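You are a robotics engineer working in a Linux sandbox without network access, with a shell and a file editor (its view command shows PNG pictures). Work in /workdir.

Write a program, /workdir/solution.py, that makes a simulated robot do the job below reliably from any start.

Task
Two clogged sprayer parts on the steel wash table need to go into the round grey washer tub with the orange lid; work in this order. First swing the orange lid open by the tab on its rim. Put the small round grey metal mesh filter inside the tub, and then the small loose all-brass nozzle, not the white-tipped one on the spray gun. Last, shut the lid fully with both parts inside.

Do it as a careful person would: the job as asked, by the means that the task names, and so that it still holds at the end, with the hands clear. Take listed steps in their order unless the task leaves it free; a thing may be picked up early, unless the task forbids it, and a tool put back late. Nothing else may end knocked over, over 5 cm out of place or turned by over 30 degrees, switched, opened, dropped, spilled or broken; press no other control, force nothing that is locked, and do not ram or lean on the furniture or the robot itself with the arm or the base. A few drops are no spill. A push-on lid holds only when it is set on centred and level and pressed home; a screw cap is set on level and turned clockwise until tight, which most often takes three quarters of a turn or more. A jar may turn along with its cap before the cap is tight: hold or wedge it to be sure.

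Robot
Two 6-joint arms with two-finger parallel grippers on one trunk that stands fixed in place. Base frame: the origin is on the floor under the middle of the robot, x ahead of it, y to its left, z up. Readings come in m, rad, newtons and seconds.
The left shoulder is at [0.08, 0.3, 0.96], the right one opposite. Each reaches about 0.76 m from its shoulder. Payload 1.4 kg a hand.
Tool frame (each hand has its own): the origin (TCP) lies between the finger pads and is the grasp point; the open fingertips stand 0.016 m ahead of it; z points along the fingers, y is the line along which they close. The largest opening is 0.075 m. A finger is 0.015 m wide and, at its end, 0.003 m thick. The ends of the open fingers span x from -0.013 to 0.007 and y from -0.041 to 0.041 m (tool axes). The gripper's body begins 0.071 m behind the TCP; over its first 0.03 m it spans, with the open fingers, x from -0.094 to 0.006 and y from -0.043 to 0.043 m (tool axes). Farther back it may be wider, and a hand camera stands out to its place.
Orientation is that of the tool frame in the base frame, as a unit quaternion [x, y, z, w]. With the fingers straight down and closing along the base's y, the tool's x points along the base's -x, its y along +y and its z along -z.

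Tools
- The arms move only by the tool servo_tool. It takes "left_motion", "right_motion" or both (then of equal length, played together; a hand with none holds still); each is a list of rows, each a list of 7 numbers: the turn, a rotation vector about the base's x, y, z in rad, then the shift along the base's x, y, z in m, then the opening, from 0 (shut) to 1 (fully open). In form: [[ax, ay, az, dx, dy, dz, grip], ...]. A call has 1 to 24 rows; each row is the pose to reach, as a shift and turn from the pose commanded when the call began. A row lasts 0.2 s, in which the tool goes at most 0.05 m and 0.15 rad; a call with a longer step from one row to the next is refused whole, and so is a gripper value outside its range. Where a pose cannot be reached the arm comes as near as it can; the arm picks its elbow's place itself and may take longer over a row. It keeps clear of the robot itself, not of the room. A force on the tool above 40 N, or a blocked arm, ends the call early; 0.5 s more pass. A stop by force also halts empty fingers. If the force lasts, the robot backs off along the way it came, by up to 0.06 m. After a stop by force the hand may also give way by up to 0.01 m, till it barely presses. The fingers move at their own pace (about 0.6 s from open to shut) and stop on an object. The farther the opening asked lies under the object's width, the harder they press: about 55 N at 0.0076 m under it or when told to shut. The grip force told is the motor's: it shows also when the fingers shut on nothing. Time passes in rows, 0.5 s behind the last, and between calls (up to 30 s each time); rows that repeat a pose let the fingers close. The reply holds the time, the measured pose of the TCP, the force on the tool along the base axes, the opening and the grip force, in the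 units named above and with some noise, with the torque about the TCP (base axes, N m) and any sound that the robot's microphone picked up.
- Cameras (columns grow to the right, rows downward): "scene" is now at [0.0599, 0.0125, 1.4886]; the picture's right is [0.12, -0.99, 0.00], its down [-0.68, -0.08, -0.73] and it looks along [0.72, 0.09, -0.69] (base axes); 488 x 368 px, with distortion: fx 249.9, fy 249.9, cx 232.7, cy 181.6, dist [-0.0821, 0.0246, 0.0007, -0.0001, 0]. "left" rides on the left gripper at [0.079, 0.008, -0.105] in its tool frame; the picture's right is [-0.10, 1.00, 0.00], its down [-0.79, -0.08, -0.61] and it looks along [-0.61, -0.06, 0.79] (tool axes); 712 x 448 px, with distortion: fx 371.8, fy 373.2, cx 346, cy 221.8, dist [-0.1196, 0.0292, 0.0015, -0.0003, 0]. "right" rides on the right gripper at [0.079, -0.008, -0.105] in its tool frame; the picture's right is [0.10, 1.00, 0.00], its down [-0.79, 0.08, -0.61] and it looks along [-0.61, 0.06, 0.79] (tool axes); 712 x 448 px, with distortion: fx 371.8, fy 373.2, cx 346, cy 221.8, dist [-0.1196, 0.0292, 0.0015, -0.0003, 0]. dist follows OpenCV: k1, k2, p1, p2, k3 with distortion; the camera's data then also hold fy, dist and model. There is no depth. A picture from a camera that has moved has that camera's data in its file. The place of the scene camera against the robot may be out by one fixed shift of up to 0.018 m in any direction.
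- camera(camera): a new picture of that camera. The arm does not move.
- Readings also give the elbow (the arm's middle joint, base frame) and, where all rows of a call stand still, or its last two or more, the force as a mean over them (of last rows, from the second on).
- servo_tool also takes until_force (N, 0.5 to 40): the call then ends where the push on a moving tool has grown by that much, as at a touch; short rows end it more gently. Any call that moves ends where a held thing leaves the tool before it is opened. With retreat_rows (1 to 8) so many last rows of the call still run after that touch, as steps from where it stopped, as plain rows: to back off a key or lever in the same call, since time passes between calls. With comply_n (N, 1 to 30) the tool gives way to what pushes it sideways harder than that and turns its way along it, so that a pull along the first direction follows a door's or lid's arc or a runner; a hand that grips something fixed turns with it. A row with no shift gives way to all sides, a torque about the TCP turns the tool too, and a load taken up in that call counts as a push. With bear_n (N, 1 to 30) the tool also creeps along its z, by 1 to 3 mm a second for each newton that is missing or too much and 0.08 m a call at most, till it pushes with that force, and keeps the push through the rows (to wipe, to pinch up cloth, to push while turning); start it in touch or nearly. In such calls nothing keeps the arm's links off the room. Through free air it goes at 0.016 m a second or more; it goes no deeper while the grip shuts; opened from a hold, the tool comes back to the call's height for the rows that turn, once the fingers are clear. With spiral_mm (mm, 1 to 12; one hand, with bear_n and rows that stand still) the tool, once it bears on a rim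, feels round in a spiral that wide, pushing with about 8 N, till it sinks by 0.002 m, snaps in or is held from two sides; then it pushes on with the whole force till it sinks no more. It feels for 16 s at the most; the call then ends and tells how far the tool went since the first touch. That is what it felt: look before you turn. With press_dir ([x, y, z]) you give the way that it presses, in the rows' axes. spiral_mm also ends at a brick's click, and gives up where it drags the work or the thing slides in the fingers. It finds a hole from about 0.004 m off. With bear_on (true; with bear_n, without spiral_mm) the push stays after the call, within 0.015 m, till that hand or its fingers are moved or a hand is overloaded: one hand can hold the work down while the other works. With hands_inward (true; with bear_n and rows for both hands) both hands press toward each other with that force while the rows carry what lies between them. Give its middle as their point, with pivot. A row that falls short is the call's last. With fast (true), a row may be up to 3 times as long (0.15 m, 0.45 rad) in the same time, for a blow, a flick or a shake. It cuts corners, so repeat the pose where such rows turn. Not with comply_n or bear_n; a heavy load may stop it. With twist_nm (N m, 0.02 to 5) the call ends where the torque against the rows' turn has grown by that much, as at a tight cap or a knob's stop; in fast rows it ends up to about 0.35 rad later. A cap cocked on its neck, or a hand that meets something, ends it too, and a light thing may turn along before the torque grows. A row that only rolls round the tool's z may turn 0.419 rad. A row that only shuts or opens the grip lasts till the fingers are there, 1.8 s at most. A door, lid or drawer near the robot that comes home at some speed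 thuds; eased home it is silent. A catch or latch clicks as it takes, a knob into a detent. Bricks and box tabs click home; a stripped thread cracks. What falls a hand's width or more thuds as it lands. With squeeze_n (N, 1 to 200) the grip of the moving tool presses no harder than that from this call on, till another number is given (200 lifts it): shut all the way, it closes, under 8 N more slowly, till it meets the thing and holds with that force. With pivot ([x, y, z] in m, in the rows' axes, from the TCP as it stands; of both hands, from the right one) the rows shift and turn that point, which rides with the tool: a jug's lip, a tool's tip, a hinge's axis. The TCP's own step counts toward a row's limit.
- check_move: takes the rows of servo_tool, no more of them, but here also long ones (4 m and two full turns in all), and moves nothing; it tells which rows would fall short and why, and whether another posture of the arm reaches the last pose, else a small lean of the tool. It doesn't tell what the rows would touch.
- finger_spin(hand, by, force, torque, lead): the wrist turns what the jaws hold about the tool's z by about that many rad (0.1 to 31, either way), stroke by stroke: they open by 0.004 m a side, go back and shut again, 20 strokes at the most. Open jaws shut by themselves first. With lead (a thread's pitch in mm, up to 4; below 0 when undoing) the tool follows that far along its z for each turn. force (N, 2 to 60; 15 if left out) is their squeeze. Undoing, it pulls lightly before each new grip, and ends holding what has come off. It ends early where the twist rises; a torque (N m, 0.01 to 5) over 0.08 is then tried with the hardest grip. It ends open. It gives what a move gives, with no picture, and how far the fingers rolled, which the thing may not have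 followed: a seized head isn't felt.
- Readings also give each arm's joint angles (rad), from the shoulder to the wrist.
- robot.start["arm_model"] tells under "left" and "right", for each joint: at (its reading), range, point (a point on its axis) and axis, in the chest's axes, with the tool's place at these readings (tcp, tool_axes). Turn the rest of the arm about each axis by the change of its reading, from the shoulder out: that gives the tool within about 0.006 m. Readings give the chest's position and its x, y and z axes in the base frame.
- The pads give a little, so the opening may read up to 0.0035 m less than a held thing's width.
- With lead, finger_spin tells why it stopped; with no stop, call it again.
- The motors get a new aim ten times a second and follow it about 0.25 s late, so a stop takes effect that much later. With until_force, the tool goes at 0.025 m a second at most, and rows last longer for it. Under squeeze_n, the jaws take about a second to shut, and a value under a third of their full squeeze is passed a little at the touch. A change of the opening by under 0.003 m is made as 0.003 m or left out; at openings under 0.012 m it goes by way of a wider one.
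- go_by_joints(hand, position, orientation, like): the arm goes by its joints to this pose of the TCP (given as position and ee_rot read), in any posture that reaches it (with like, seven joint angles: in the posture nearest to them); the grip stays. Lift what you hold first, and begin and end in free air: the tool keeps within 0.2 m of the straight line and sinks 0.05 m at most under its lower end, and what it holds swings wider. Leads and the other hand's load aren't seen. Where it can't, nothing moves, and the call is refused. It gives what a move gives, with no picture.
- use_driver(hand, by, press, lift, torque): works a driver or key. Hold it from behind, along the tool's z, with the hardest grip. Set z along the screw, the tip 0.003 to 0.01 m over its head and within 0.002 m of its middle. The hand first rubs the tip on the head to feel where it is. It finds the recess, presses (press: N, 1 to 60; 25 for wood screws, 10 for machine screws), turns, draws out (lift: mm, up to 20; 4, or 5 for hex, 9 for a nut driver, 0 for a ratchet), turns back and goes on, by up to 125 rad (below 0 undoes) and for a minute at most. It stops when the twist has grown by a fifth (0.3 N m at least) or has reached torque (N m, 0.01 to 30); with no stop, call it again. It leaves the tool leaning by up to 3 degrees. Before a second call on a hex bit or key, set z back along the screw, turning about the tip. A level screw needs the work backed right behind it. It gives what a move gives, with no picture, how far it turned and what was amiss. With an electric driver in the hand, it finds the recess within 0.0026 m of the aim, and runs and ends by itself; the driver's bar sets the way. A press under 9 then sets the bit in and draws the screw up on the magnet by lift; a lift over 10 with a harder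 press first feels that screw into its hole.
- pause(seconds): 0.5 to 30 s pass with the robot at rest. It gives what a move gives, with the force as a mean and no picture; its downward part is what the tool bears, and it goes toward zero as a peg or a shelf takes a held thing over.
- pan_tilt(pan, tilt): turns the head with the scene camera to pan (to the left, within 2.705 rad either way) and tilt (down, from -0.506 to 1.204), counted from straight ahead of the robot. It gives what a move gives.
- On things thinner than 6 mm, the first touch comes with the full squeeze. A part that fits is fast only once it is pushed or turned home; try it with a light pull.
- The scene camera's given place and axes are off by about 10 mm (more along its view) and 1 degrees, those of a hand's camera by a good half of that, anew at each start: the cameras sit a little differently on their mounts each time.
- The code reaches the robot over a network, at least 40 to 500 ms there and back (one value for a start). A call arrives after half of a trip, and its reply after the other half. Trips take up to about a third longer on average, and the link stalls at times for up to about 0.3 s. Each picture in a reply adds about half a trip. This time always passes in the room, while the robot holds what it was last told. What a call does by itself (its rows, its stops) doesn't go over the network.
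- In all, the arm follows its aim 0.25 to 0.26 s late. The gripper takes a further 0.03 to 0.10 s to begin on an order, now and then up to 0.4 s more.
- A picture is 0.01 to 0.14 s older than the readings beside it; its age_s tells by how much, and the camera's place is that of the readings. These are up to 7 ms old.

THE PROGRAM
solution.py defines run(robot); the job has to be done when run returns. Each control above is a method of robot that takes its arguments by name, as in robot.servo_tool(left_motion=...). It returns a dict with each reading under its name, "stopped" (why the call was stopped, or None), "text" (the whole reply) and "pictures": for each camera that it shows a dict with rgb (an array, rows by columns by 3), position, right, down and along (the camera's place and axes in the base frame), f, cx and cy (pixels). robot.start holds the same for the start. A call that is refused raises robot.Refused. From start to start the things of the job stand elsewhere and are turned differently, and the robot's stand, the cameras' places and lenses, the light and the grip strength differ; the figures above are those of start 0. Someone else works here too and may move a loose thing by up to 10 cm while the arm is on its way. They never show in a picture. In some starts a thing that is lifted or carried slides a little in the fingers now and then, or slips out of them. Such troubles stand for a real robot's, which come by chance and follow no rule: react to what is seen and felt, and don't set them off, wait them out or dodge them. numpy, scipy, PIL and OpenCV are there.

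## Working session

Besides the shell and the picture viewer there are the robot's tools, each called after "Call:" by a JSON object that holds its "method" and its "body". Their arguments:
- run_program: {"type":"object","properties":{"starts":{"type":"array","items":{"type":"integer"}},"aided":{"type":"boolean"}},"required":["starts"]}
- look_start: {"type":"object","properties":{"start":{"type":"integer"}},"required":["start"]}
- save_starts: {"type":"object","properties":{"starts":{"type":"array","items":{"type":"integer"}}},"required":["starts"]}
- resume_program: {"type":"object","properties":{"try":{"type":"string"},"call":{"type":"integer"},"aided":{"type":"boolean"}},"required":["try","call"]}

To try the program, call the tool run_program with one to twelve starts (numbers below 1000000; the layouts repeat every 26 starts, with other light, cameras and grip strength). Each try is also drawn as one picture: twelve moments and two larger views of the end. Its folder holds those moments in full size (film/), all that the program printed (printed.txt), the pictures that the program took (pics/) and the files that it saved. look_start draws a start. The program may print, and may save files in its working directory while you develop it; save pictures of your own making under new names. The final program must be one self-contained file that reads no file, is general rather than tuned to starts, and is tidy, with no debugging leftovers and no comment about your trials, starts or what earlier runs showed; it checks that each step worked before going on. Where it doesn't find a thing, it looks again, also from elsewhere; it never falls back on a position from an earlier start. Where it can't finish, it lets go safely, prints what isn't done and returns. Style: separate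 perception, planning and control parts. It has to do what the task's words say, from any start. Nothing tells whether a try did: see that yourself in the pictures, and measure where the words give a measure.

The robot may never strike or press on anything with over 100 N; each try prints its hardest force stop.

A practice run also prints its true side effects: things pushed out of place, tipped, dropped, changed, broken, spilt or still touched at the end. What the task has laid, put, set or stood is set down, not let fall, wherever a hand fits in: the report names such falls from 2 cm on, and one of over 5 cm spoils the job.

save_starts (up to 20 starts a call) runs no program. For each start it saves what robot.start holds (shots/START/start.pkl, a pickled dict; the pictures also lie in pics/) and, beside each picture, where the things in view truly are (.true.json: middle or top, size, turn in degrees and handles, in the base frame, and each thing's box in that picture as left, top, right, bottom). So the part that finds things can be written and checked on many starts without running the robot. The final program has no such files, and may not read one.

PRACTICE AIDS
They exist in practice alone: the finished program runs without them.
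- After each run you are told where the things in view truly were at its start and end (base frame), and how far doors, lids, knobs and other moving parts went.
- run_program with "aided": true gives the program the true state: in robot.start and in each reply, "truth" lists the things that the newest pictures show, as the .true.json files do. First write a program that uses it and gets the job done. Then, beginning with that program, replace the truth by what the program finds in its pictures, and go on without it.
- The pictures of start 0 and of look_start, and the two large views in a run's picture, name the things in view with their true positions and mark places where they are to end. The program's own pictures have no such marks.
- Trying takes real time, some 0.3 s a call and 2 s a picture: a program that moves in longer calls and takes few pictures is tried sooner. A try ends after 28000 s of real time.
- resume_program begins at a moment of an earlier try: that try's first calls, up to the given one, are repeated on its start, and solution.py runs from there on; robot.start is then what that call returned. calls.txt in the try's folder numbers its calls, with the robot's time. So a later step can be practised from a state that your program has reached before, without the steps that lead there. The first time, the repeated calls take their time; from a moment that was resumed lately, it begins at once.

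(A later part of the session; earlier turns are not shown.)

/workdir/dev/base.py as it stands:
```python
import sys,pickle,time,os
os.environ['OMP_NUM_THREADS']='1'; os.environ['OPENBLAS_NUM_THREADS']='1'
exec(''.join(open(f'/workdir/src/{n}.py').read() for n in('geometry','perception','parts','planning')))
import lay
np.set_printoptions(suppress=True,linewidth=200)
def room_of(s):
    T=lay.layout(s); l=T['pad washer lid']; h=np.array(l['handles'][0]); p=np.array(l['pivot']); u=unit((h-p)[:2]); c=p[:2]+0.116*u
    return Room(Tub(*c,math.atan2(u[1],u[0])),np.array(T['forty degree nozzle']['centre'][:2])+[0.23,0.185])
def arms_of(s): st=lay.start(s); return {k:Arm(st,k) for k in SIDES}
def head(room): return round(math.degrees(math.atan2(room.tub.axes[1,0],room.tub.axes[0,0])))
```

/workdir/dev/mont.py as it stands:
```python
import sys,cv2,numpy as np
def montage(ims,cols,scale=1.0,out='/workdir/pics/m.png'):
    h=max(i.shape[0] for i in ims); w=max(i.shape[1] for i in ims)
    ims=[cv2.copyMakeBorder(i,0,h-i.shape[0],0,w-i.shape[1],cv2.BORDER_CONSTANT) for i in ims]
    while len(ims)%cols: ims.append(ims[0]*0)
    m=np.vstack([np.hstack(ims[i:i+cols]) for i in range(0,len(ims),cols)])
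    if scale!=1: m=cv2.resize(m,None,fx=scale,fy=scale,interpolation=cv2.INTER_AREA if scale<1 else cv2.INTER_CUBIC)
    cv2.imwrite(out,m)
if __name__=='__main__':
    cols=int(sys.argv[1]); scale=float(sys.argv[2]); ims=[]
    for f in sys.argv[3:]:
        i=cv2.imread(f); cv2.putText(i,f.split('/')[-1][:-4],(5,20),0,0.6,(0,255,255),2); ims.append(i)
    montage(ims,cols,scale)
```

Call:
{"method": "run_program", "body": {"starts": [69,70,72,73,74,75,78,79,80,82,86,97]}}

```text
start 69: the program ran to its end; ended at 292 s after 179 calls; force stops 0; side effects: none; picture: runs/029_start69/film.png
truly, at the start (base frame, m): pad washer lid middle [0.596, -0.068, 0.917], turned to -0.0 degrees (shut 0.0, open 95.0); foam cannon mesh filter middle [0.457, -0.309, 0.808], turned -71.0 degrees; pad washer middle [0.603, -0.066, 0.855], turned -78.0 degrees; air blow gun middle [0.6, 0.352, 0.812], turned 61.0 degrees; wash sponge middle [0.5, -0.43, 0.817]; air blow gun trigger middle [0.562, 0.345, 0.812], turned to -0.0 degrees (shut 0.0, open 18.0); forty degree nozzle middle [0.64, -0.235, 0.816], turned 90.0 degrees; pad washer crank middle [0.609, -0.103, 0.945], turned to -0.0 degrees (shut 0.0, open 360.0); spray gun trigger middle [0.584, -0.568, 0.816], turned to -0.0 degrees (shut 0.0, open 18.0); spray gun middle [0.577, -0.445, 0.816], turned 86.0 degrees
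truly, at the end (base frame, m): pad washer lid middle [0.595, -0.065, 0.917], turned to -0.0 degrees (shut 0.0, open 95.0); pad washer middle [0.603, -0.063, 0.855], turned -79.0 degrees; wash sponge middle [0.5, -0.43, 0.817]; air blow gun middle [0.6, 0.352, 0.812], turned 61.0 degrees; air blow gun trigger middle [0.562, 0.345, 0.812], turned to -0.0 degrees (shut 0.0, open 18.0); spray gun trigger middle [0.584, -0.568, 0.816], turned to -0.0 degrees (shut 0.0, open 18.0); pad washer crank middle [0.607, -0.1, 0.945], turned to 0.3 degrees (shut 0.0, open 360.0); spray gun middle [0.577, -0.445, 0.816], turned 86.0 degrees; forty degree nozzle middle [0.64, -0.235, 0.816], turned 90.0 degrees
truly, parts that move: pad washer lid turns from 0 (shut) to 95 (open) degrees: -0 at the start, -0 to 87 on the way, -0 at the end; air blow gun trigger turns from 0 (shut) to 18 (open) degrees: -0 at the start, -0 to -0 on the way, -0 at the end; pad washer crank turns from 0 (shut) to 360 (open) degrees: -0 at the start, -0.1 to 0.4 on the way, 0.3 at the end; spray gun trigger turns from 0 (shut) to 18 (open) degrees: -0 at the start, -0 to -0 on the way, -0 at the end; foamer vent button slides from 0 (shut) to 3 (open) mm: -0 at the start, -0 to -0 on the way, -0 at the end; foamer pump slides from 0 (shut) to 55 (open) mm: -0 at the start, -0 to -0 on the way, -0 at the end; foamer thumb trigger slides from 0 (shut) to 3 (open) mm: -0 at the start, -0 to -0 on the way, -0 at the end; sprung scrubbing wheel slides from 0 (shut) to 24 (open) mm: -0 at the start, -0 to 16.9 on the way, 16.9 at the end
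Done: both parts are in the tub and the lid is shut.

start 70: the program ran to its end; ended at 258 s after 152 calls; force stops 1, the hardest at 40 N; side effects: none; picture: runs/029_start70/film.png
truly, at the start (base frame, m): pad washer lid middle [0.513, -0.075, 0.917], turned to -0.0 degrees (shut 0.0, open 95.0); foam cannon mesh filter middle [0.503, -0.266, 0.808], turned 68.0 degrees; pad washer middle [0.52, -0.075, 0.855], turned -90.0 degrees; clogged brass nozzle middle [0.471, 0.094, 0.817], turned -68.0 degrees; air blow gun middle [0.55, 0.302, 0.812], turned 61.0 degrees; air blow gun trigger middle [0.512, 0.295, 0.812], turned to -0.0 degrees (shut 0.0, open 18.0); wash sponge middle [0.45, -0.48, 0.817]; forty degree nozzle middle [0.59, -0.285, 0.816], turned 90.0 degrees; pad washer crank middle [0.518, -0.112, 0.945], turned to -0.0 degrees (shut 0.0, open 360.0); spray gun trigger middle [0.534, -0.618, 0.816], turned to -0.0 degrees (shut 0.0, open 18.0); spray gun middle [0.527, -0.495, 0.816], turned 86.0 degrees; microfiber towel middle [0.825, 0.24, 0.803], its own corners [[0.911, 0.153, 0.801], [0.912, 0.16, 0.803], [0.907, 0.159, 0.804], [0.903, 0.157, 0.806]], 27% lying open
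truly, at the end (base frame, m): pad washer lid middle [0.513, -0.075, 0.917], turned to -0.0 degrees (shut 0.0, open 95.0); foam cannon mesh filter middle [0.491, -0.076, 0.82], turned 70.0 degrees; pad washer middle [0.521, -0.075, 0.855], turned -90.0 degrees; clogged brass nozzle middle [0.566, -0.035, 0.829], turned -63.0 degrees; wash sponge middle [0.45, -0.48, 0.817]; air blow gun trigger middle [0.512, 0.295, 0.812], turned to -0.0 degrees (shut 0.0, open 18.0); air blow gun middle [0.55, 0.302, 0.812], turned 61.0 degrees; pad washer crank middle [0.518, -0.111, 0.945], turned to 0.8 degrees (shut 0.0, open 360.0); forty degree nozzle middle [0.59, -0.285, 0.816], turned 90.0 degrees; spray gun trigger middle [0.534, -0.618, 0.816], turned to -0.0 degrees (shut 0.0, open 18.0); spray gun middle [0.527, -0.495, 0.816], turned 86.0 degrees; sprung scrubbing wheel middle [0.518, -0.075, 0.856], slid to 0.0169 (shut 0.0, open 0.024)
truly, parts that move: pad washer lid turns from 0 (shut) to 95 (open) degrees: -0 at the start, -0 to 88.3 on the way, -0 at the end; air blow gun trigger turns from 0 (shut) to 18 (open) degrees: -0 at the start, -0 to -0 on the way, -0 at the end; pad washer crank turns from 0 (shut) to 360 (open) degrees: -0 at the start, -0.4 to 0.8 on the way, 0.8 at the end; spray gun trigger turns from 0 (shut) to 18 (open) degrees: -0 at the start, -0 to -0 on the way, -0 at the end; foamer vent button slides from 0 (shut) to 3 (open) mm: -0 at the start, -0 to -0 on the way, -0 at the end; foamer pump slides from 0 (shut) to 55 (open) mm: -0 at the start, -0 to -0 on the way, -0 at the end; foamer thumb trigger slides from 0 (shut) to 3 (open) mm: -0 at the start, -0 to -0 on the way, -0 at the end; sprung scrubbing wheel slides from 0 (shut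) to 24 (open) mm: -0 at the start, -0 to 16.9 on the way, 16.9 at the end
Done: both parts are in the tub and the lid is shut.

start 72: the program ran to its end; ended at 262 s after 158 calls; force stops 0; side effects: none; picture: runs/029_start72/film.png
truly, at the start (base frame, m): pad washer lid middle [0.534, 0.011, 0.917], turned to -0.0 degrees (shut 0.0, open 95.0); foam cannon mesh filter middle [0.461, -0.192, 0.808], turned -21.0 degrees; pad washer middle [0.541, 0.011, 0.855], turned -94.0 degrees; clogged brass nozzle middle [0.408, 0.207, 0.817], turned 99.0 degrees; air blow gun middle [0.55, 0.352, 0.812], turned 61.0 degrees; air blow gun trigger middle [0.512, 0.345, 0.812], turned to -0.0 degrees (shut 0.0, open 18.0); wash sponge middle [0.45, -0.43, 0.817]; forty degree nozzle middle [0.59, -0.235, 0.816], turned 90.0 degrees; spray gun trigger middle [0.534, -0.568, 0.816], turned to -0.0 degrees (shut 0.0, open 18.0); pad washer crank middle [0.536, -0.026, 0.945], turned to -0.0 degrees (shut 0.0, open 360.0); spray gun middle [0.527, -0.445, 0.816], turned 86.0 degrees; microfiber towel middle [0.825, 0.29, 0.803], its own corners [[0.911, 0.203, 0.801], [0.912, 0.21, 0.803], [0.907, 0.209, 0.804], [0.903, 0.207, 0.806]], 27% lying open
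truly, at the end (base frame, m): pad washer lid middle [0.534, 0.011, 0.917], turned to 0.0 degrees (shut 0.0, open 95.0); foam cannon mesh filter middle [0.512, 0.018, 0.82], turned -39.0 degrees; pad washer middle [0.541, 0.011, 0.855], turned -94.0 degrees; clogged brass nozzle middle [0.581, 0.045, 0.829], turned 20.0 degrees; wash sponge middle [0.45, -0.43, 0.817]; air blow gun middle [0.55, 0.352, 0.812], turned 61.0 degrees; air blow gun trigger middle [0.512, 0.345, 0.812], turned to -0.0 degrees (shut 0.0, open 18.0); spray gun trigger middle [0.534, -0.568, 0.816], turned to -0.0 degrees (shut 0.0, open 18.0); spray gun middle [0.527, -0.445, 0.816], turned 86.0 degrees; forty degree nozzle middle [0.59, -0.235, 0.816], turned 90.0 degrees; pad washer crank middle [0.537, -0.026, 0.945], turned to 1.2 degrees (shut 0.0, open 360.0)
truly, parts that move: pad washer lid turns from 0 (shut) to 95 (open) degrees: -0 at the start, -0 to 87.4 on the way, 0 at the end; air blow gun trigger turns from 0 (shut) to 18 (open) degrees: -0 at the start, -0 to -0 on the way, -0 at the end; spray gun trigger turns from 0 (shut) to 18 (open) degrees: -0 at the start, -0 to -0 on the way, -0 at the end; pad washer crank turns from 0 (shut) to 360 (open) degrees: -0 at the start, -0 to 1.2 on the way, 1.2 at the end; foamer vent button slides from 0 (shut) to 3 (open) mm: -0 at the start, -0 to -0 on the way, -0 at the end; foamer pump slides from 0 (shut) to 55 (open) mm: -0 at the start, -0 to -0 on the way, -0 at the end; foamer thumb trigger slides from 0 (shut) to 3 (open) mm: -0 at the start, -0 to -0 on the way, -0 at the end; sprung scrubbing wheel slides from 0 (shut) to 24 (open) mm: -0 at the start, -0 to 16.9 on the way, 16.9 at the end
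Done: both parts are in the tub and the lid is shut.

start 73: the program ran to its end; ended at 306 s after 189 calls; force stops 0; side effects: none; picture: runs/029_start73/film.png
truly, at the start (base frame, m): pad washer lid middle [0.535, 0.001, 0.917], turned to -0.0 degrees (shut 0.0, open 95.0); foam cannon mesh filter middle [0.386, -0.236, 0.808], turned 159.0 degrees; pad washer middle [0.536, -0.006, 0.855], turned -174.0 degrees; clogged brass nozzle middle [0.48, 0.191, 0.817], turned -28.0 degrees; air blow gun middle [0.55, 0.352, 0.812], turned 61.0 degrees; air blow gun trigger middle [0.512, 0.345, 0.812], turned to -0.0 degrees (shut 0.0, open 18.0); wash sponge middle [0.45, -0.43, 0.817]; forty degree nozzle middle [0.59, -0.235, 0.816], turned 90.0 degrees; spray gun trigger middle [0.534, -0.568, 0.816], turned to -0.0 degrees (shut 0.0, open 18.0); pad washer crank middle [0.5, -0.008, 0.945], turned to -0.0 degrees (shut 0.0, open 360.0); spray gun middle [0.527, -0.445, 0.816], turned 86.0 degrees; microfiber towel middle [0.825, 0.29, 0.803], its own corners [[0.911, 0.203, 0.801], [0.912, 0.21, 0.803], [0.907, 0.209, 0.804], [0.903, 0.207, 0.806]], 27% lying open
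truly, at the end (base frame, m): pad washer lid middle [0.53, 0.001, 0.917], turned to 0.0 degrees (shut 0.0, open 95.0); foam cannon mesh filter middle [0.518, 0.024, 0.82], turned 173.0 degrees; pad washer middle [0.531, -0.006, 0.855], turned -171.0 degrees; clogged brass nozzle middle [0.586, 0.018, 0.829], turned -26.0 degrees; wash sponge middle [0.45, -0.43, 0.817]; air blow gun middle [0.55, 0.352, 0.812], turned 61.0 degrees; air blow gun trigger middle [0.512, 0.345, 0.812], turned to -0.0 degrees (shut 0.0, open 18.0); spray gun trigger middle [0.534, -0.568, 0.816], turned to -0.0 degrees (shut 0.0, open 18.0); spray gun middle [0.527, -0.445, 0.816], turned 86.0 degrees; forty degree nozzle middle [0.59, -0.235, 0.816], turned 90.0 degrees; pad washer crank middle [0.495, -0.011, 0.945], turned to 2.3 degrees (shut 0.0, open 360.0)
truly, parts that move: pad washer lid turns from 0 (shut) to 95 (open) degrees: -0 at the start, -0 to 89.8 on the way, 0 at the end; air blow gun trigger turns from 0 (shut) to 18 (open) degrees: -0 at the start, -0 to -0 on the way, -0 at the end; spray gun trigger turns from 0 (shut) to 18 (open) degrees: -0 at the start, -0 to -0 on the way, -0 at the end; pad washer crank turns from 0 (shut) to 360 (open) degrees: -0 at the start, -0.7 to 2.3 on the way, 2.3 at the end; foamer vent button slides from 0 (shut) to 3 (open) mm: -0 at the start, -0 to -0 on the way, -0 at the end; foamer pump slides from 0 (shut) to 55 (open) mm: -0 at the start, -0 to -0 on the way, -0 at the end; foamer thumb trigger slides from 0 (shut) to 3 (open) mm: -0 at the start, -0 to -0 on the way, -0 at the end; sprung scrubbing wheel slides from 0 (shut) to 24 (open) mm: -0 at the start, -0 to 16.9 on the way, 16.9 at the end
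Done: both parts are in the tub and the lid is shut.

start 74: the program ran to its end; ended at 308 s after 190 calls; force stops 1, the hardest at 40 N; side effects: none; picture: runs/029_start74/film.png
truly, at the start (base frame, m): pad washer lid middle [0.529, 0.041, 0.917], turned to -0.0 degrees (shut 0.0, open 95.0); foam cannon mesh filter middle [0.335, -0.158, 0.808], turned -20.0 degrees; pad washer middle [0.53, 0.034, 0.855], turned -172.0 degrees; wash sponge middle [0.4, -0.38, 0.817]; air blow gun middle [0.5, 0.402, 0.812], turned 61.0 degrees; air blow gun trigger middle [0.462, 0.395, 0.812], turned to -0.0 degrees (shut 0.0, open 18.0); forty degree nozzle middle [0.54, -0.185, 0.816], turned 90.0 degrees; spray gun trigger middle [0.484, -0.518, 0.816], turned to -0.0 degrees (shut 0.0, open 18.0); spray gun middle [0.477, -0.395, 0.816], turned 86.0 degrees; pad washer crank middle [0.494, 0.031, 0.945], turned to -0.0 degrees (shut 0.0, open 360.0); microfiber towel middle [0.775, 0.34, 0.803], its own corners [[0.861, 0.253, 0.801], [0.862, 0.26, 0.803], [0.857, 0.259, 0.804], [0.853, 0.257, 0.806]], 27% lying open; cordless blower middle [0.8, -0.445, 0.886], turned 90.0 degrees
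truly, at the end (base frame, m): pad washer lid middle [0.529, 0.041, 0.917], turned to -0.0 degrees (shut 0.0, open 95.0); foam cannon mesh filter middle [0.516, 0.06, 0.82], turned -23.0 degrees; pad washer middle [0.53, 0.033, 0.855], turned -171.0 degrees; clogged brass nozzle middle [0.513, -0.006, 0.829], turned -39.0 degrees; wash sponge middle [0.4, -0.38, 0.817]; air blow gun middle [0.5, 0.402, 0.812], turned 61.0 degrees; air blow gun trigger middle [0.462, 0.395, 0.812], turned to -0.0 degrees (shut 0.0, open 18.0); spray gun trigger middle [0.484, -0.518, 0.816], turned to -0.0 degrees (shut 0.0, open 18.0); spray gun middle [0.477, -0.395, 0.816], turned 86.0 degrees; forty degree nozzle middle [0.54, -0.185, 0.816], turned 90.0 degrees; pad washer crank middle [0.493, 0.03, 0.945], turned to 0.5 degrees (shut 0.0, open 360.0); blower trigger middle [0.8, -0.445, 0.971], slid to -0.0 (shut 0.0, open 0.003); sprung scrubbing wheel middle [0.53, 0.036, 0.856], slid to 0.0169 (shut 0.0, open 0.024)
truly, parts that move: pad washer lid turns from 0 (shut) to 95 (open) degrees: -0 at the start, -0 to 89.1 on the way, -0 at the end; air blow gun trigger turns from 0 (shut) to 18 (open) degrees: -0 at the start, -0 to -0 on the way, -0 at the end; spray gun trigger turns from 0 (shut) to 18 (open) degrees: -0 at the start, -0 to -0 on the way, -0 at the end; pad washer crank turns from 0 (shut) to 360 (open) degrees: -0 at the start, -0 to 1 on the way, 0.5 at the end; blower trigger slides from 0 (shut) to 3 (open) mm: -0 at the start, -0 to -0 on the way, -0 at the end; foamer vent button slides from 0 (shut) to 3 (open) mm: -0 at the start, -0 to -0 on the way, -0 at the end; foamer pump slides from 0 (shut) to 55 (open) mm: -0 at the start, -0 to -0 on the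 way, -0 at the end; foamer thumb trigger slides from 0 (shut) to 3 (open) mm: -0 at the start, -0 to -0 on the way, -0 at the end
Done: both parts are in the tub and the lid is shut.

start 75: the program ran to its end; ended at 430 s after 222 calls; force stops 0; side effects: none; picture: runs/029_start75/film.png
truly, at the start (base frame, m): pad washer lid middle [0.571, -0.054, 0.917], turned to -0.0 degrees (shut 0.0, open 95.0); foam cannon mesh filter middle [0.435, -0.324, 0.808], turned -3.0 degrees; pad washer middle [0.572, -0.047, 0.855], turned -7.0 degrees; clogged brass nozzle middle [0.552, 0.224, 0.817], turned -174.0 degrees; air blow gun middle [0.6, 0.352, 0.812], turned 61.0 degrees; wash sponge middle [0.5, -0.43, 0.817]; air blow gun trigger middle [0.562, 0.345, 0.812], turned to -0.0 degrees (shut 0.0, open 18.0); forty degree nozzle middle [0.64, -0.235, 0.816], turned 90.0 degrees; pad washer crank middle [0.608, -0.054, 0.945], turned to -0.0 degrees (shut 0.0, open 360.0); spray gun trigger middle [0.584, -0.568, 0.816], turned to -0.0 degrees (shut 0.0, open 18.0); spray gun middle [0.577, -0.445, 0.816], turned 86.0 degrees
truly, at the end (base frame, m): pad washer lid middle [0.571, -0.054, 0.917], turned to 0.0 degrees (shut 0.0, open 95.0); pad washer middle [0.572, -0.047, 0.855], turned -7.0 degrees; wash sponge middle [0.5, -0.43, 0.817]; air blow gun middle [0.6, 0.352, 0.812], turned 61.0 degrees; air blow gun trigger middle [0.562, 0.345, 0.812], turned to -0.0 degrees (shut 0.0, open 18.0); spray gun trigger middle [0.584, -0.568, 0.816], turned to -0.0 degrees (shut 0.0, open 18.0); spray gun middle [0.577, -0.445, 0.816], turned 86.0 degrees; forty degree nozzle middle [0.64, -0.235, 0.816], turned 90.0 degrees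; pad washer crank middle [0.608, -0.053, 0.945], turned to 1.1 degrees (shut 0.0, open 360.0)
truly, parts that move: pad washer lid turns from 0 (shut) to 95 (open) degrees: -0 at the start, -0 to 89.9 on the way, 0 at the end; air blow gun trigger turns from 0 (shut) to 18 (open) degrees: -0 at the start, -0 to -0 on the way, -0 at the end; pad washer crank turns from 0 (shut) to 360 (open) degrees: -0 at the start, -0 to 1.6 on the way, 1.1 at the end; spray gun trigger turns from 0 (shut) to 18 (open) degrees: -0 at the start, -0 to -0 on the way, -0 at the end; foamer vent button slides from 0 (shut) to 3 (open) mm: -0 at the start, -0 to -0 on the way, -0 at the end; foamer pump slides from 0 (shut) to 55 (open) mm: -0 at the start, -0 to -0 on the way, -0 at the end; foamer thumb trigger slides from 0 (shut) to 3 (open) mm: -0 at the start, -0 to -0 on the way, -0 at the end; sprung scrubbing wheel slides from 0 (shut) to 24 (open) mm: -0 at the start, -0 to 16.9 on the way, 16.9 at the end
Done: both parts are in the tub and the lid is shut.

start 78: the program ran to its end; ended at 314 s after 169 calls; force stops 1, the hardest at 40 N; side effects: none; picture: runs/029_start78/film.png
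truly, at the start (base frame, m): pad washer lid middle [0.57, -0.028, 0.917], turned to -0.0 degrees (shut 0.0, open 95.0); foam cannon mesh filter middle [0.555, -0.209, 0.808], turned 47.0 degrees; pad washer middle [0.577, -0.028, 0.855], turned -88.0 degrees; clogged brass nozzle middle [0.488, 0.168, 0.817], turned -63.0 degrees; air blow gun middle [0.6, 0.302, 0.812], turned 61.0 degrees; air blow gun trigger middle [0.562, 0.295, 0.812], turned to -0.0 degrees (shut 0.0, open 18.0); wash sponge middle [0.5, -0.48, 0.817]; forty degree nozzle middle [0.64, -0.285, 0.816], turned 90.0 degrees; pad washer crank middle [0.576, -0.065, 0.945], turned to -0.0 degrees (shut 0.0, open 360.0); spray gun trigger middle [0.584, -0.618, 0.816], turned to -0.0 degrees (shut 0.0, open 18.0); spray gun middle [0.577, -0.495, 0.816], turned 86.0 degrees
truly, at the end (base frame, m): pad washer lid middle [0.568, -0.025, 0.917], turned to -0.0 degrees (shut 0.0, open 95.0); foam cannon mesh filter middle [0.549, -0.025, 0.82], turned 57.0 degrees; pad washer middle [0.576, -0.025, 0.855], turned -89.0 degrees; clogged brass nozzle middle [0.633, -0.001, 0.829], turned -89.0 degrees; wash sponge middle [0.5, -0.48, 0.817]; air blow gun middle [0.6, 0.302, 0.812], turned 61.0 degrees; air blow gun trigger middle [0.562, 0.295, 0.812], turned to -0.0 degrees (shut 0.0, open 18.0); forty degree nozzle middle [0.64, -0.285, 0.816], turned 90.0 degrees; spray gun trigger middle [0.584, -0.618, 0.816], turned to -0.0 degrees (shut 0.0, open 18.0); pad washer crank middle [0.573, -0.062, 0.945], turned to -0.1 degrees (shut 0.0, open 360.0); spray gun middle [0.577, -0.495, 0.816], turned 86.0 degrees
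truly, parts that move: pad washer lid turns from 0 (shut) to 95 (open) degrees: -0 at the start, -0 to 87.5 on the way, -0 at the end; air blow gun trigger turns from 0 (shut) to 18 (open) degrees: -0 at the start, -0 to -0 on the way, -0 at the end; pad washer crank turns from 0 (shut) to 360 (open) degrees: -0 at the start, -1.1 to -0 on the way, -0.1 at the end; spray gun trigger turns from 0 (shut) to 18 (open) degrees: -0 at the start, -0 to -0 on the way, -0 at the end; foamer vent button slides from 0 (shut) to 3 (open) mm: -0 at the start, -0 to -0 on the way, -0 at the end; foamer pump slides from 0 (shut) to 55 (open) mm: -0 at the start, -0 to -0 on the way, -0 at the end; foamer thumb trigger slides from 0 (shut) to 3 (open) mm: -0 at the start, -0 to -0 on the way, -0 at the end; sprung scrubbing wheel slides from 0 (shut) to 24 (open) mm: -0 at the start, -0 to 16.9 on the way, 16.9 at the end
Done: both parts are in the tub and the lid is shut.

start 79: the program ran to its end; ended at 403 s after 241 calls; force stops 0; side effects: none; picture: runs/029_start79/film.png
truly, at the start (base frame, m): pad washer lid middle [0.528, 0.068, 0.917], turned to -0.0 degrees (shut 0.0, open 95.0); foam cannon mesh filter middle [0.435, -0.124, 0.808], turned -81.0 degrees; pad washer middle [0.521, 0.066, 0.855], turned 105.0 degrees; clogged brass nozzle middle [0.469, 0.264, 0.817], turned 89.0 degrees; wash sponge middle [0.45, -0.38, 0.817]; air blow gun middle [0.55, 0.402, 0.812], turned 61.0 degrees; air blow gun trigger middle [0.512, 0.395, 0.812], turned to -0.0 degrees (shut 0.0, open 18.0); forty degree nozzle middle [0.59, -0.185, 0.816], turned 90.0 degrees; pad washer crank middle [0.513, 0.102, 0.945], turned to -0.0 degrees (shut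 0.0, open 360.0); spray gun trigger middle [0.534, -0.518, 0.816], turned to -0.0 degrees (shut 0.0, open 18.0); spray gun middle [0.527, -0.395, 0.816], turned 86.0 degrees; microfiber towel middle [0.825, 0.34, 0.803], its own corners [[0.911, 0.253, 0.801], [0.912, 0.26, 0.803], [0.907, 0.259, 0.804], [0.903, 0.257, 0.806]], 27% lying open
truly, at the end (base frame, m): pad washer lid middle [0.527, 0.059, 0.917], turned to 0.0 degrees (shut 0.0, open 95.0); pad washer middle [0.519, 0.057, 0.855], turned 105.0 degrees; wash sponge middle [0.45, -0.38, 0.817]; air blow gun middle [0.55, 0.402, 0.812], turned 61.0 degrees; air blow gun trigger middle [0.512, 0.395, 0.812], turned to -0.0 degrees (shut 0.0, open 18.0); spray gun trigger middle [0.534, -0.518, 0.816], turned to -0.0 degrees (shut 0.0, open 18.0); spray gun middle [0.527, -0.395, 0.816], turned 86.0 degrees; pad washer crank middle [0.512, 0.093, 0.945], turned to 0.9 degrees (shut 0.0, open 360.0); forty degree nozzle middle [0.59, -0.185, 0.816], turned 90.0 degrees
truly, parts that move: pad washer lid turns from 0 (shut) to 95 (open) degrees: -0 at the start, -0 to 91.9 on the way, 0 at the end; air blow gun trigger turns from 0 (shut) to 18 (open) degrees: -0 at the start, -0 to -0 on the way, -0 at the end; pad washer crank turns from 0 (shut) to 360 (open) degrees: -0 at the start, -0 to 1.2 on the way, 0.9 at the end; spray gun trigger turns from 0 (shut) to 18 (open) degrees: -0 at the start, -0 to -0 on the way, -0 at the end; foamer vent button slides from 0 (shut) to 3 (open) mm: -0 at the start, -0 to -0 on the way, -0 at the end; foamer pump slides from 0 (shut) to 55 (open) mm: -0 at the start, -0 to -0 on the way, -0 at the end; foamer thumb trigger slides from 0 (shut) to 3 (open) mm: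 -0 at the start, -0 to -0 on the way, -0 at the end; blower trigger slides from 0 (shut) to 3 (open) mm: -0 at the start, -0 to -0 on the way, -0 at the end
Done: both parts are in the tub and the lid is shut.

start 80: the program ran to its end; ended at 385 s after 219 calls; force stops 0; side effects: none; picture: runs/029_start80/film.png
truly, at the start (base frame, m): pad washer lid middle [0.517, 0.054, 0.917], turned to -0.0 degrees (shut 0.0, open 95.0); foam cannon mesh filter middle [0.416, -0.148, 0.808], turned 48.0 degrees; pad washer middle [0.51, 0.054, 0.855], turned 87.0 degrees; clogged brass nozzle middle [0.448, 0.209, 0.817], turned 73.0 degrees; wash sponge middle [0.45, -0.38, 0.817]; air blow gun middle [0.55, 0.402, 0.812], turned 61.0 degrees; air blow gun trigger middle [0.512, 0.395, 0.812], turned to -0.0 degrees (shut 0.0, open 18.0); forty degree nozzle middle [0.59, -0.185, 0.816], turned 90.0 degrees; pad washer crank middle [0.514, 0.091, 0.945], turned to -0.0 degrees (shut 0.0, open 360.0); spray gun trigger middle [0.534, -0.518, 0.816], turned to -0.0 degrees (shut 0.0, open 18.0); spray gun middle [0.527, -0.395, 0.816], turned 86.0 degrees; microfiber towel middle [0.825, 0.34, 0.803], its own corners [[0.911, 0.253, 0.801], [0.912, 0.26, 0.803], [0.907, 0.259, 0.804], [0.903, 0.257, 0.806]], 27% lying open
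truly, at the end (base frame, m): pad washer lid middle [0.517, 0.046, 0.917], turned to 0.0 degrees (shut 0.0, open 95.0); pad washer middle [0.51, 0.047, 0.855], turned 85.0 degrees; wash sponge middle [0.45, -0.38, 0.817]; air blow gun middle [0.55, 0.402, 0.812], turned 61.0 degrees; air blow gun trigger middle [0.512, 0.395, 0.812], turned to -0.0 degrees (shut 0.0, open 18.0); spray gun trigger middle [0.534, -0.518, 0.816], turned to -0.0 degrees (shut 0.0, open 18.0); spray gun middle [0.527, -0.395, 0.816], turned 86.0 degrees; pad washer crank middle [0.515, 0.083, 0.945], turned to 0.6 degrees (shut 0.0, open 360.0); forty degree nozzle middle [0.59, -0.185, 0.816], turned 90.0 degrees; blower trigger middle [0.85, -0.445, 0.971], slid to -0.0 (shut 0.0, open 0.003)
truly, parts that move: pad washer lid turns from 0 (shut) to 95 (open) degrees: -0 at the start, -0 to 90.8 on the way, 0 at the end; air blow gun trigger turns from 0 (shut) to 18 (open) degrees: -0 at the start, -0 to -0 on the way, -0 at the end; pad washer crank turns from 0 (shut) to 360 (open) degrees: -0 at the start, -0.1 to 1.2 on the way, 0.6 at the end; spray gun trigger turns from 0 (shut) to 18 (open) degrees: -0 at the start, -0 to -0 on the way, -0 at the end; blower trigger slides from 0 (shut) to 3 (open) mm: -0 at the start, -0 to -0 on the way, -0 at the end; foamer vent button slides from 0 (shut) to 3 (open) mm: -0 at the start, -0 to -0 on the way, -0 at the end; foamer pump slides from 0 (shut) to 55 (open) mm: -0 at the start, -0 to -0 on the way, -0 at the end; foamer thumb trigger slides from 0 (shut) to 3 (open) mm: -0 at the start, -0 to -0 on the way, -0 at the end
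Done: both parts are in the tub and the lid is shut.

start 82: the program ran to its end; ended at 382 s after 258 calls; force stops 1, the hardest at 40 N; side effects: none; picture: runs/029_start82/film.png
truly, at the start (base frame, m): pad washer lid middle [0.539, -0.078, 0.917], turned to -0.0 degrees (shut 0.0, open 95.0); foam cannon mesh filter middle [0.341, -0.372, 0.808], turned -169.0 degrees; pad washer middle [0.532, -0.078, 0.855], turned 91.0 degrees; clogged brass nozzle middle [0.492, 0.18, 0.817], turned -81.0 degrees; air blow gun middle [0.5, 0.302, 0.812], turned 61.0 degrees; air blow gun trigger middle [0.462, 0.295, 0.812], turned to -0.0 degrees (shut 0.0, open 18.0); forty degree nozzle middle [0.54, -0.285, 0.816], turned 90.0 degrees; wash sponge middle [0.4, -0.48, 0.817]; pad washer crank middle [0.533, -0.041, 0.945], turned to -0.0 degrees (shut 0.0, open 360.0); spray gun trigger middle [0.484, -0.618, 0.816], turned to -0.0 degrees (shut 0.0, open 18.0); spray gun middle [0.477, -0.495, 0.816], turned 86.0 degrees; microfiber towel middle [0.775, 0.24, 0.803], its own corners [[0.861, 0.153, 0.801], [0.862, 0.16, 0.803], [0.857, 0.159, 0.804], [0.853, 0.157, 0.806]], 27% lying open; pump foamer middle [0.762, -0.1, 0.907], turned -90.0 degrees; foamer head middle [0.77, -0.104, 0.992], turned -90.0 degrees
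truly, at the end (base frame, m): pad washer lid middle [0.54, -0.071, 0.917], turned to 0.0 degrees (shut 0.0, open 95.0); foam cannon mesh filter middle [0.56, -0.062, 0.82], turned 31.0 degrees; pad washer middle [0.532, -0.071, 0.855], turned 92.0 degrees; clogged brass nozzle middle [0.571, -0.114, 0.829], turned -148.0 degrees; wash sponge middle [0.4, -0.48, 0.817]; forty degree nozzle middle [0.54, -0.285, 0.816], turned 90.0 degrees; air blow gun trigger middle [0.462, 0.295, 0.812], turned to -0.0 degrees (shut 0.0, open 18.0); air blow gun middle [0.5, 0.302, 0.812], turned 61.0 degrees; spray gun trigger middle [0.484, -0.618, 0.816], turned to -0.0 degrees (shut 0.0, open 18.0); spray gun middle [0.477, -0.495, 0.816], turned 86.0 degrees; pad washer crank middle [0.532, -0.034, 0.945], turned to 2.4 degrees (shut 0.0, open 360.0); sprung scrubbing wheel middle [0.535, -0.071, 0.856], slid to 0.0169 (shut 0.0, open 0.024); blower trigger middle [0.8, -0.545, 0.971], slid to -0.0 (shut 0.0, open 0.003); foamer thumb trigger middle [0.77, -0.14, 1.053], slid to -0.0 (shut 0.0, open 0.003); fifteen degree nozzle middle [0.855, -0.48, 1.075], turned 90.0 degrees
truly, parts that move: pad washer lid turns from 0 (shut) to 95 (open) degrees: -0 at the start, -0 to 91.5 on the way, 0 at the end; air blow gun trigger turns from 0 (shut) to 18 (open) degrees: -0 at the start, -0 to -0 on the way, -0 at the end; pad washer crank turns from 0 (shut) to 360 (open) degrees: -0 at the start, -0 to 2.5 on the way, 2.4 at the end; spray gun trigger turns from 0 (shut) to 18 (open) degrees: -0 at the start, -0 to -0 on the way, -0 at the end; blower trigger slides from 0 (shut) to 3 (open) mm: -0 at the start, -0 to -0 on the way, -0 at the end; foamer thumb trigger slides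 from 0 (shut) to 3 (open) mm: -0 at the start, -0 to -0 on the way, -0 at the end; foamer vent button slides from 0 (shut) to 3 (open) mm: -0 at the start, -0 to -0 on the way, -0 at the end; foamer pump slides from 0 (shut) to 55 (open) mm: -0 at the start, -0 to -0 on the way, -0 at the end
Done: both parts are in the tub and the lid is shut.

start 86: the program ran to its end; ended at 482 s after 285 calls; force stops 0; side effects: none; picture: runs/029_start86/film.png
truly, at the start (base frame, m): pad washer lid middle [0.498, 0.161, 0.917], turned to -0.0 degrees (shut 0.0, open 95.0); foam cannon mesh filter middle [0.48, -0.088, 0.808], turned 75.0 degrees; pad washer middle [0.491, 0.161, 0.855], turned 89.0 degrees; clogged brass nozzle middle [0.523, 0.336, 0.817], turned 96.0 degrees; wash sponge middle [0.45, -0.33, 0.817]; pad washer crank middle [0.494, 0.198, 0.945], turned to -0.0 degrees (shut 0.0, open 360.0); spray gun trigger middle [0.534, -0.468, 0.816], turned to -0.0 degrees (shut 0.0, open 18.0); air blow gun middle [0.55, 0.452, 0.812], turned 61.0 degrees; spray gun middle [0.527, -0.345, 0.816], turned 86.0 degrees; forty degree nozzle middle [0.59, -0.135, 0.816], turned 90.0 degrees
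truly, at the end (base frame, m): pad washer lid middle [0.496, 0.158, 0.917], turned to 0.0 degrees (shut 0.0, open 95.0); pad washer middle [0.489, 0.159, 0.855], turned 88.0 degrees; pad washer crank middle [0.492, 0.195, 0.945], turned to 0.1 degrees (shut 0.0, open 360.0); wash sponge middle [0.45, -0.33, 0.817]; air blow gun middle [0.55, 0.452, 0.812], turned 61.0 degrees; air blow gun trigger middle [0.512, 0.445, 0.812], turned to -0.0 degrees (shut 0.0, open 18.0); spray gun trigger middle [0.534, -0.468, 0.816], turned to -0.0 degrees (shut 0.0, open 18.0); spray gun middle [0.527, -0.345, 0.816], turned 86.0 degrees; forty degree nozzle middle [0.59, -0.135, 0.816], turned 90.0 degrees
truly, parts that move: pad washer lid turns from 0 (shut) to 95 (open) degrees: -0 at the start, -0 to 92.4 on the way, 0 at the end; pad washer crank turns from 0 (shut) to 360 (open) degrees: -0 at the start, -1.2 to 0.5 on the way, 0.1 at the end; spray gun trigger turns from 0 (shut) to 18 (open) degrees: -0 at the start, -0 to -0 on the way, -0 at the end; air blow gun trigger turns from 0 (shut) to 18 (open) degrees: -0 at the start, -0 to -0 on the way, -0 at the end; foamer vent button slides from 0 (shut) to 3 (open) mm: -0 at the start, -0 to -0 on the way, -0 at the end; foamer pump slides from 0 (shut) to 55 (open) mm: -0 at the start, -0 to -0 on the way, -0 at the end; foamer thumb trigger slides from 0 (shut) to 3 (open) mm: -0 at the start, -0 to -0 on the way, -0 at the end; sprung scrubbing wheel slides from 0 (shut) to 24 (open) mm: -0 at the start, -0 to 16.9 on the way, 16.9 at the end
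Done: both parts are in the tub and the lid is shut.

start 97: the program ran to its end; ended at 434 s after 274 calls; force stops 0; side effects: none; picture: runs/029_start97/film.png
truly, at the start (base frame, m): pad washer lid middle [0.586, 0.038, 0.917], turned to -0.0 degrees (shut 0.0, open 95.0); pad washer middle [0.579, 0.038, 0.855], turned 89.0 degrees; clogged brass nozzle middle [0.513, 0.202, 0.817], turned 29.0 degrees; wash sponge middle [0.5, -0.38, 0.817]; air blow gun middle [0.6, 0.402, 0.812], turned 61.0 degrees; forty degree nozzle middle [0.64, -0.185, 0.816], turned 90.0 degrees; spray gun trigger middle [0.584, -0.518, 0.816], turned to -0.0 degrees (shut 0.0, open 18.0); pad washer crank middle [0.582, 0.075, 0.945], turned to -0.0 degrees (shut 0.0, open 360.0); spray gun middle [0.577, -0.395, 0.816], turned 86.0 degrees
truly, at the end (base frame, m): pad washer lid middle [0.587, 0.025, 0.917], turned to 0.0 degrees (shut 0.0, open 95.0); pad washer middle [0.579, 0.025, 0.855], turned 86.0 degrees; wash sponge middle [0.5, -0.38, 0.817]; air blow gun middle [0.6, 0.402, 0.812], turned 61.0 degrees; air blow gun trigger middle [0.562, 0.395, 0.812], turned to -0.0 degrees (shut 0.0, open 18.0); spray gun trigger middle [0.584, -0.518, 0.816], turned to -0.0 degrees (shut 0.0, open 18.0); spray gun middle [0.577, -0.395, 0.816], turned 86.0 degrees; pad washer crank middle [0.584, 0.062, 0.945], turned to -0.5 degrees (shut 0.0, open 360.0); forty degree nozzle middle [0.64, -0.185, 0.816], turned 90.0 degrees
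truly, parts that move: pad washer lid turns from 0 (shut) to 95 (open) degrees: -0 at the start, -0 to 91.6 on the way, 0 at the end; spray gun trigger turns from 0 (shut) to 18 (open) degrees: -0 at the start, -0 to -0 on the way, -0 at the end; pad washer crank turns from 0 (shut) to 360 (open) degrees: -0 at the start, -1.6 to -0 on the way, -0.5 at the end; air blow gun trigger turns from 0 (shut) to 18 (open) degrees: -0 at the start, -0 to -0 on the way, -0 at the end; foamer vent button slides from 0 (shut) to 3 (open) mm: -0 at the start, -0 to -0 on the way, -0 at the end; foamer pump slides from 0 (shut) to 55 (open) mm: -0 at the start, -0 to -0 on the way, -0 at the end; foamer thumb trigger slides from 0 (shut) to 3 (open) mm: -0 at the start, -0 to -0 on the way, -0 at the end; blower trigger slides from 0 (shut) to 3 (open) mm: -0 at the start, -0 to -0 on the way, -0 at the end
Done: both parts are in the tub and the lid is shut.
```

```bash
cd /workdir && cat dev/intub.py; python3 dev/intub.py 029
```

```text
"""intub RUNPREFIX: for each try, the last hand picture that looks into the open tub and shows brass"""
import sys,glob,json; sys.path.insert(0,'/workdir/dev')
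from base import *
from mont import montage
ims=[]
for run in sorted(sum((glob.glob('/workdir/runs/%s*'%a) for a in sys.argv[1:]),[])):
    s=int(run.split('start')[1]); tub=room_of(s%26).tub; best=(0,None,None)
    for f in sorted(glob.glob(run+'/pics/*.png'))[::-1]:
        if 'scene' in f: continue
        P=json.load(open(f[:-3]+'json')); P['rgb']=cv2.imread(f)[...,::-1]; cam=Camera(P)
        if np.linalg.norm((cam.place-tub.middle)[:2])>0.17 or cam.place[2]<0.95: continue
        px=cam.pixels(tub.middle+[0,0,0.82])
        if not cam.shows(px,-60) or orange_mask(P["rgb"]).mean()>0.17: continue
        S=PartFinder(cam,NOZZLE,np.zeros((0,4)),0.55).search(cells_round(tub.middle,0.1,TUB_FLOOR),NOZZLE.stances[:1]+NOZZLE.stances[1::2],lambda p,e:np.zeros(1,bool),1)
        if S and S[0].score>best[0]: best=(S[0].score,f,px)
        if best[0]>0.5: break
    if best[1]:
        im=cv2.imread(best[1]); im=(255*(im/255)**0.7).astype(np.uint8); cv2.putText(im,'%d %s'%(s,best[1].split('/')[-1][:-4]),(5,30),0,1.0,(0,255,255),2); ims.append(im)
    else: print('none',run)
montage(ims,3 if len(ims)<10 else 4,0.62 if len(ims)<10 else 0.52)
none /workdir/runs/029_start97
```

View /workdir/pics/m.png

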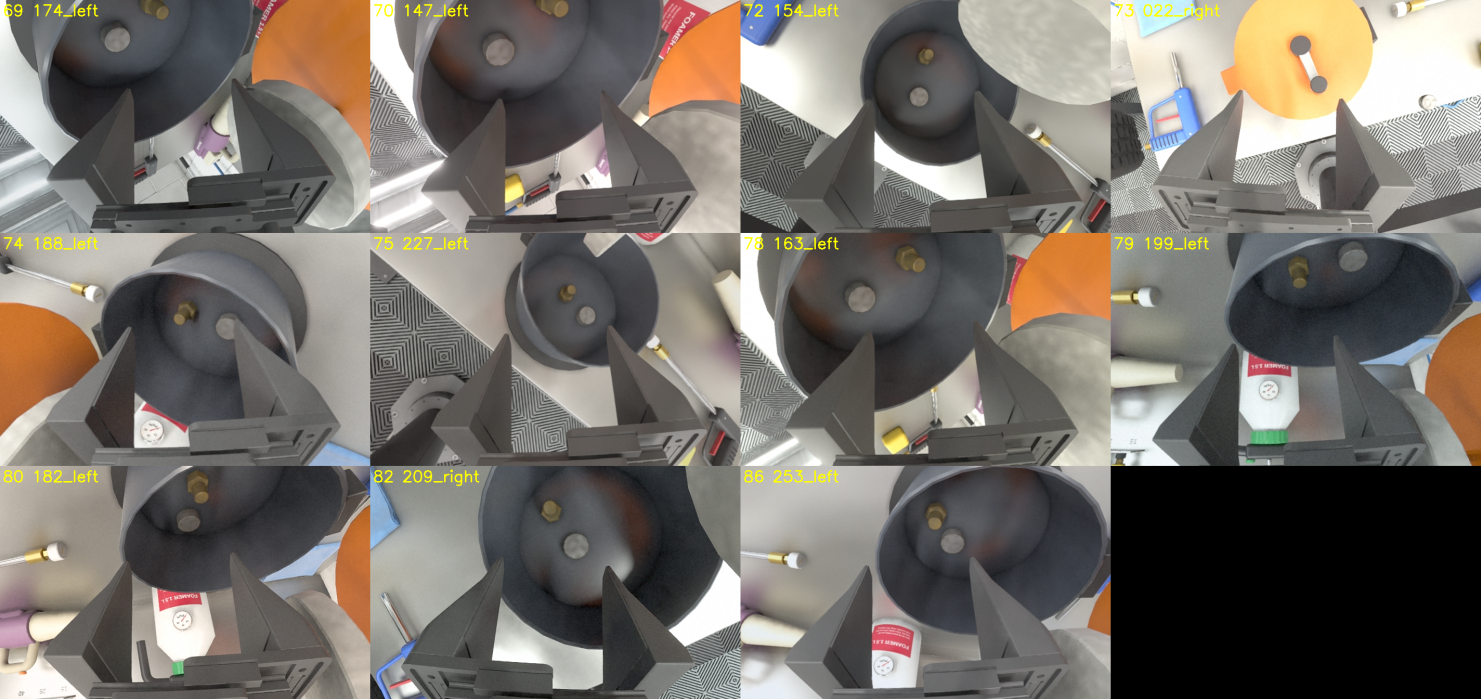

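```bash
cd /workdir && ls runs/029_start97/pics | grep png | tr '\n' ' '; echo; ls runs/029_start73/pics | grep png | tr '\n' ' '; echo; ls runs/029_start75/pics | grep png | tr '\n' ' '; echo; ls runs/029_start86/pics | grep png | tr '\n' ' '
```

```text
000_left.png 000_right.png 000_scene.png 002_left.png 005_right.png 007_scene.png 009_left.png 013_left.png 018_right.png 020_right.png 025_left.png 054_scene.png 056_scene.png 060_right.png 064_right.png 070_scene.png 071_right.png 076_right.png 081_right.png 100_right.png 102_scene.png 103_scene.png 107_right.png 111_right.png 117_right.png 130_right.png 142_right.png 147_right.png 150_scene.png 153_left.png 157_left.png 161_left.png 171_left.png 173_scene.png 174_scene.png 177_left.png 180_left.png 186_left.png 199_right.png 202_right.png 212_right.png 214_scene.png 216_left.png 217_scene.png 228_left.png 233_left.png 237_left.png 255_left.png 258_scene.png 261_left.png 286_scene.png 288_scene.png 291_left.png 297_left.png 306_left.png 308_scene.png 
000_left.png 000_right.png 000_scene.png 002_left.png 005_right.png 007_scene.png 010_left.png 014_left.png 018_right.png 022_right.png 025_right.png 027_right.png 032_left.png 037_left.png 043_scene.png 044_left.png 051_scene.png 052_left.png 059_left.png 063_left.png 080_left.png 083_scene.png 084_scene.png 088_right.png 091_right.png 095_right.png 101_right.png 111_right.png 112_scene.png 125_right.png 128_scene.png 131_left.png 135_left.png 144_left.png 147_scene.png 150_left.png 154_left.png 160_left.png 170_left.png 171_scene.png 184_left.png 189_right.png 194_right.png 218_right.png 221_scene.png 
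000_left.png 000_right.png 000_scene.png 002_left.png 005_right.png 007_scene.png 009_left.png 013_left.png 017_right.png 021_right.png 025_right.png 028_right.png 036_scene.png 037_right.png 042_right.png 047_right.png 066_right.png 068_scene.png 069_scene.png 073_right.png 076_right.png 082_left.png 087_right.png 091_right.png 095_right.png 100_left.png 105_right.png 108_right.png 113_left.png 116_left.png 121_right.png 125_right.png 129_right.png 134_right.png 138_scene.png 141_right.png 144_right.png 150_right.png 162_right.png 163_scene.png 175_right.png 179_right.png 182_scene.png 185_right.png 190_left.png 193_left.png 198_left.png 208_left.png 209_scene.png 222_left.png 227_left.png 231_left.png 235_left.png 255_left.png 258_scene.png 
000_left.png 000_right.png 000_scene.png 002_left.png 005_right.png 007_scene.png 009_left.png 013_left.png 018_right.png 020_right.png 025_left.png 053_scene.png 055_scene.png 059_right.png 063_right.png 071_scene.png 072_right.png 076_right.png 082_right.png 083_scene.png 100_right.png 102_scene.png 103_scene.png 107_left.png 112_right.png 116_right.png 122_right.png 133_right.png 144_right.png 151_left.png 154_scene.png 157_right.png 162_left.png 166_left.png 169_left.png 179_left.png 181_scene.png 182_scene.png 185_left.png 190_left.png 197_left.png 201_scene.png 204_left.png 207_left.png 214_left.png 224_right.png 228_right.png 238_right.png 240_scene.png 242_left.png 243_scene.png 253_left.png 257_left.png 261_left.png 278_left.png 280_scene.png 283_left.png 305_scene.png 307_scene.png 310_left.png 313_left.png 320_left.png 323_scene.png 
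```

View /workdir/runs/029_start97/film.png

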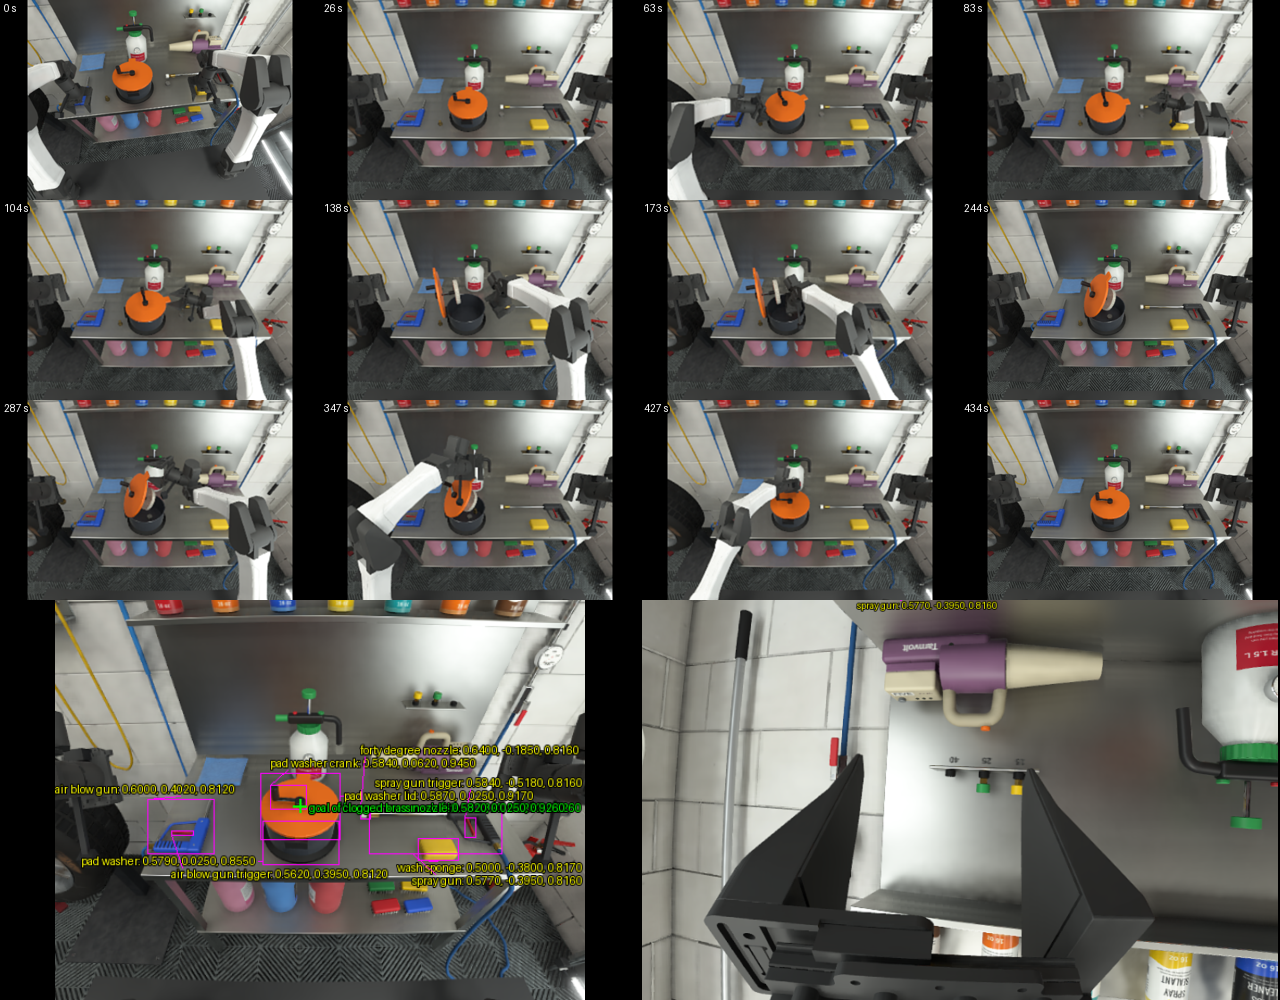

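```bash
cd /workdir && R=runs/029_start; python3 dev/mont.py 4 0.52 ${R}97/pics/228_left.png ${R}73/pics/184_left.png ${R}86/pics/{185_left,190_left,197_left,204_left,207_left,214_left}.png ${R}75/pics/{073_right,076_right,091_right,121_right,129_right,134_right,141_right,150_right}.png
```

```text
(no output)
```

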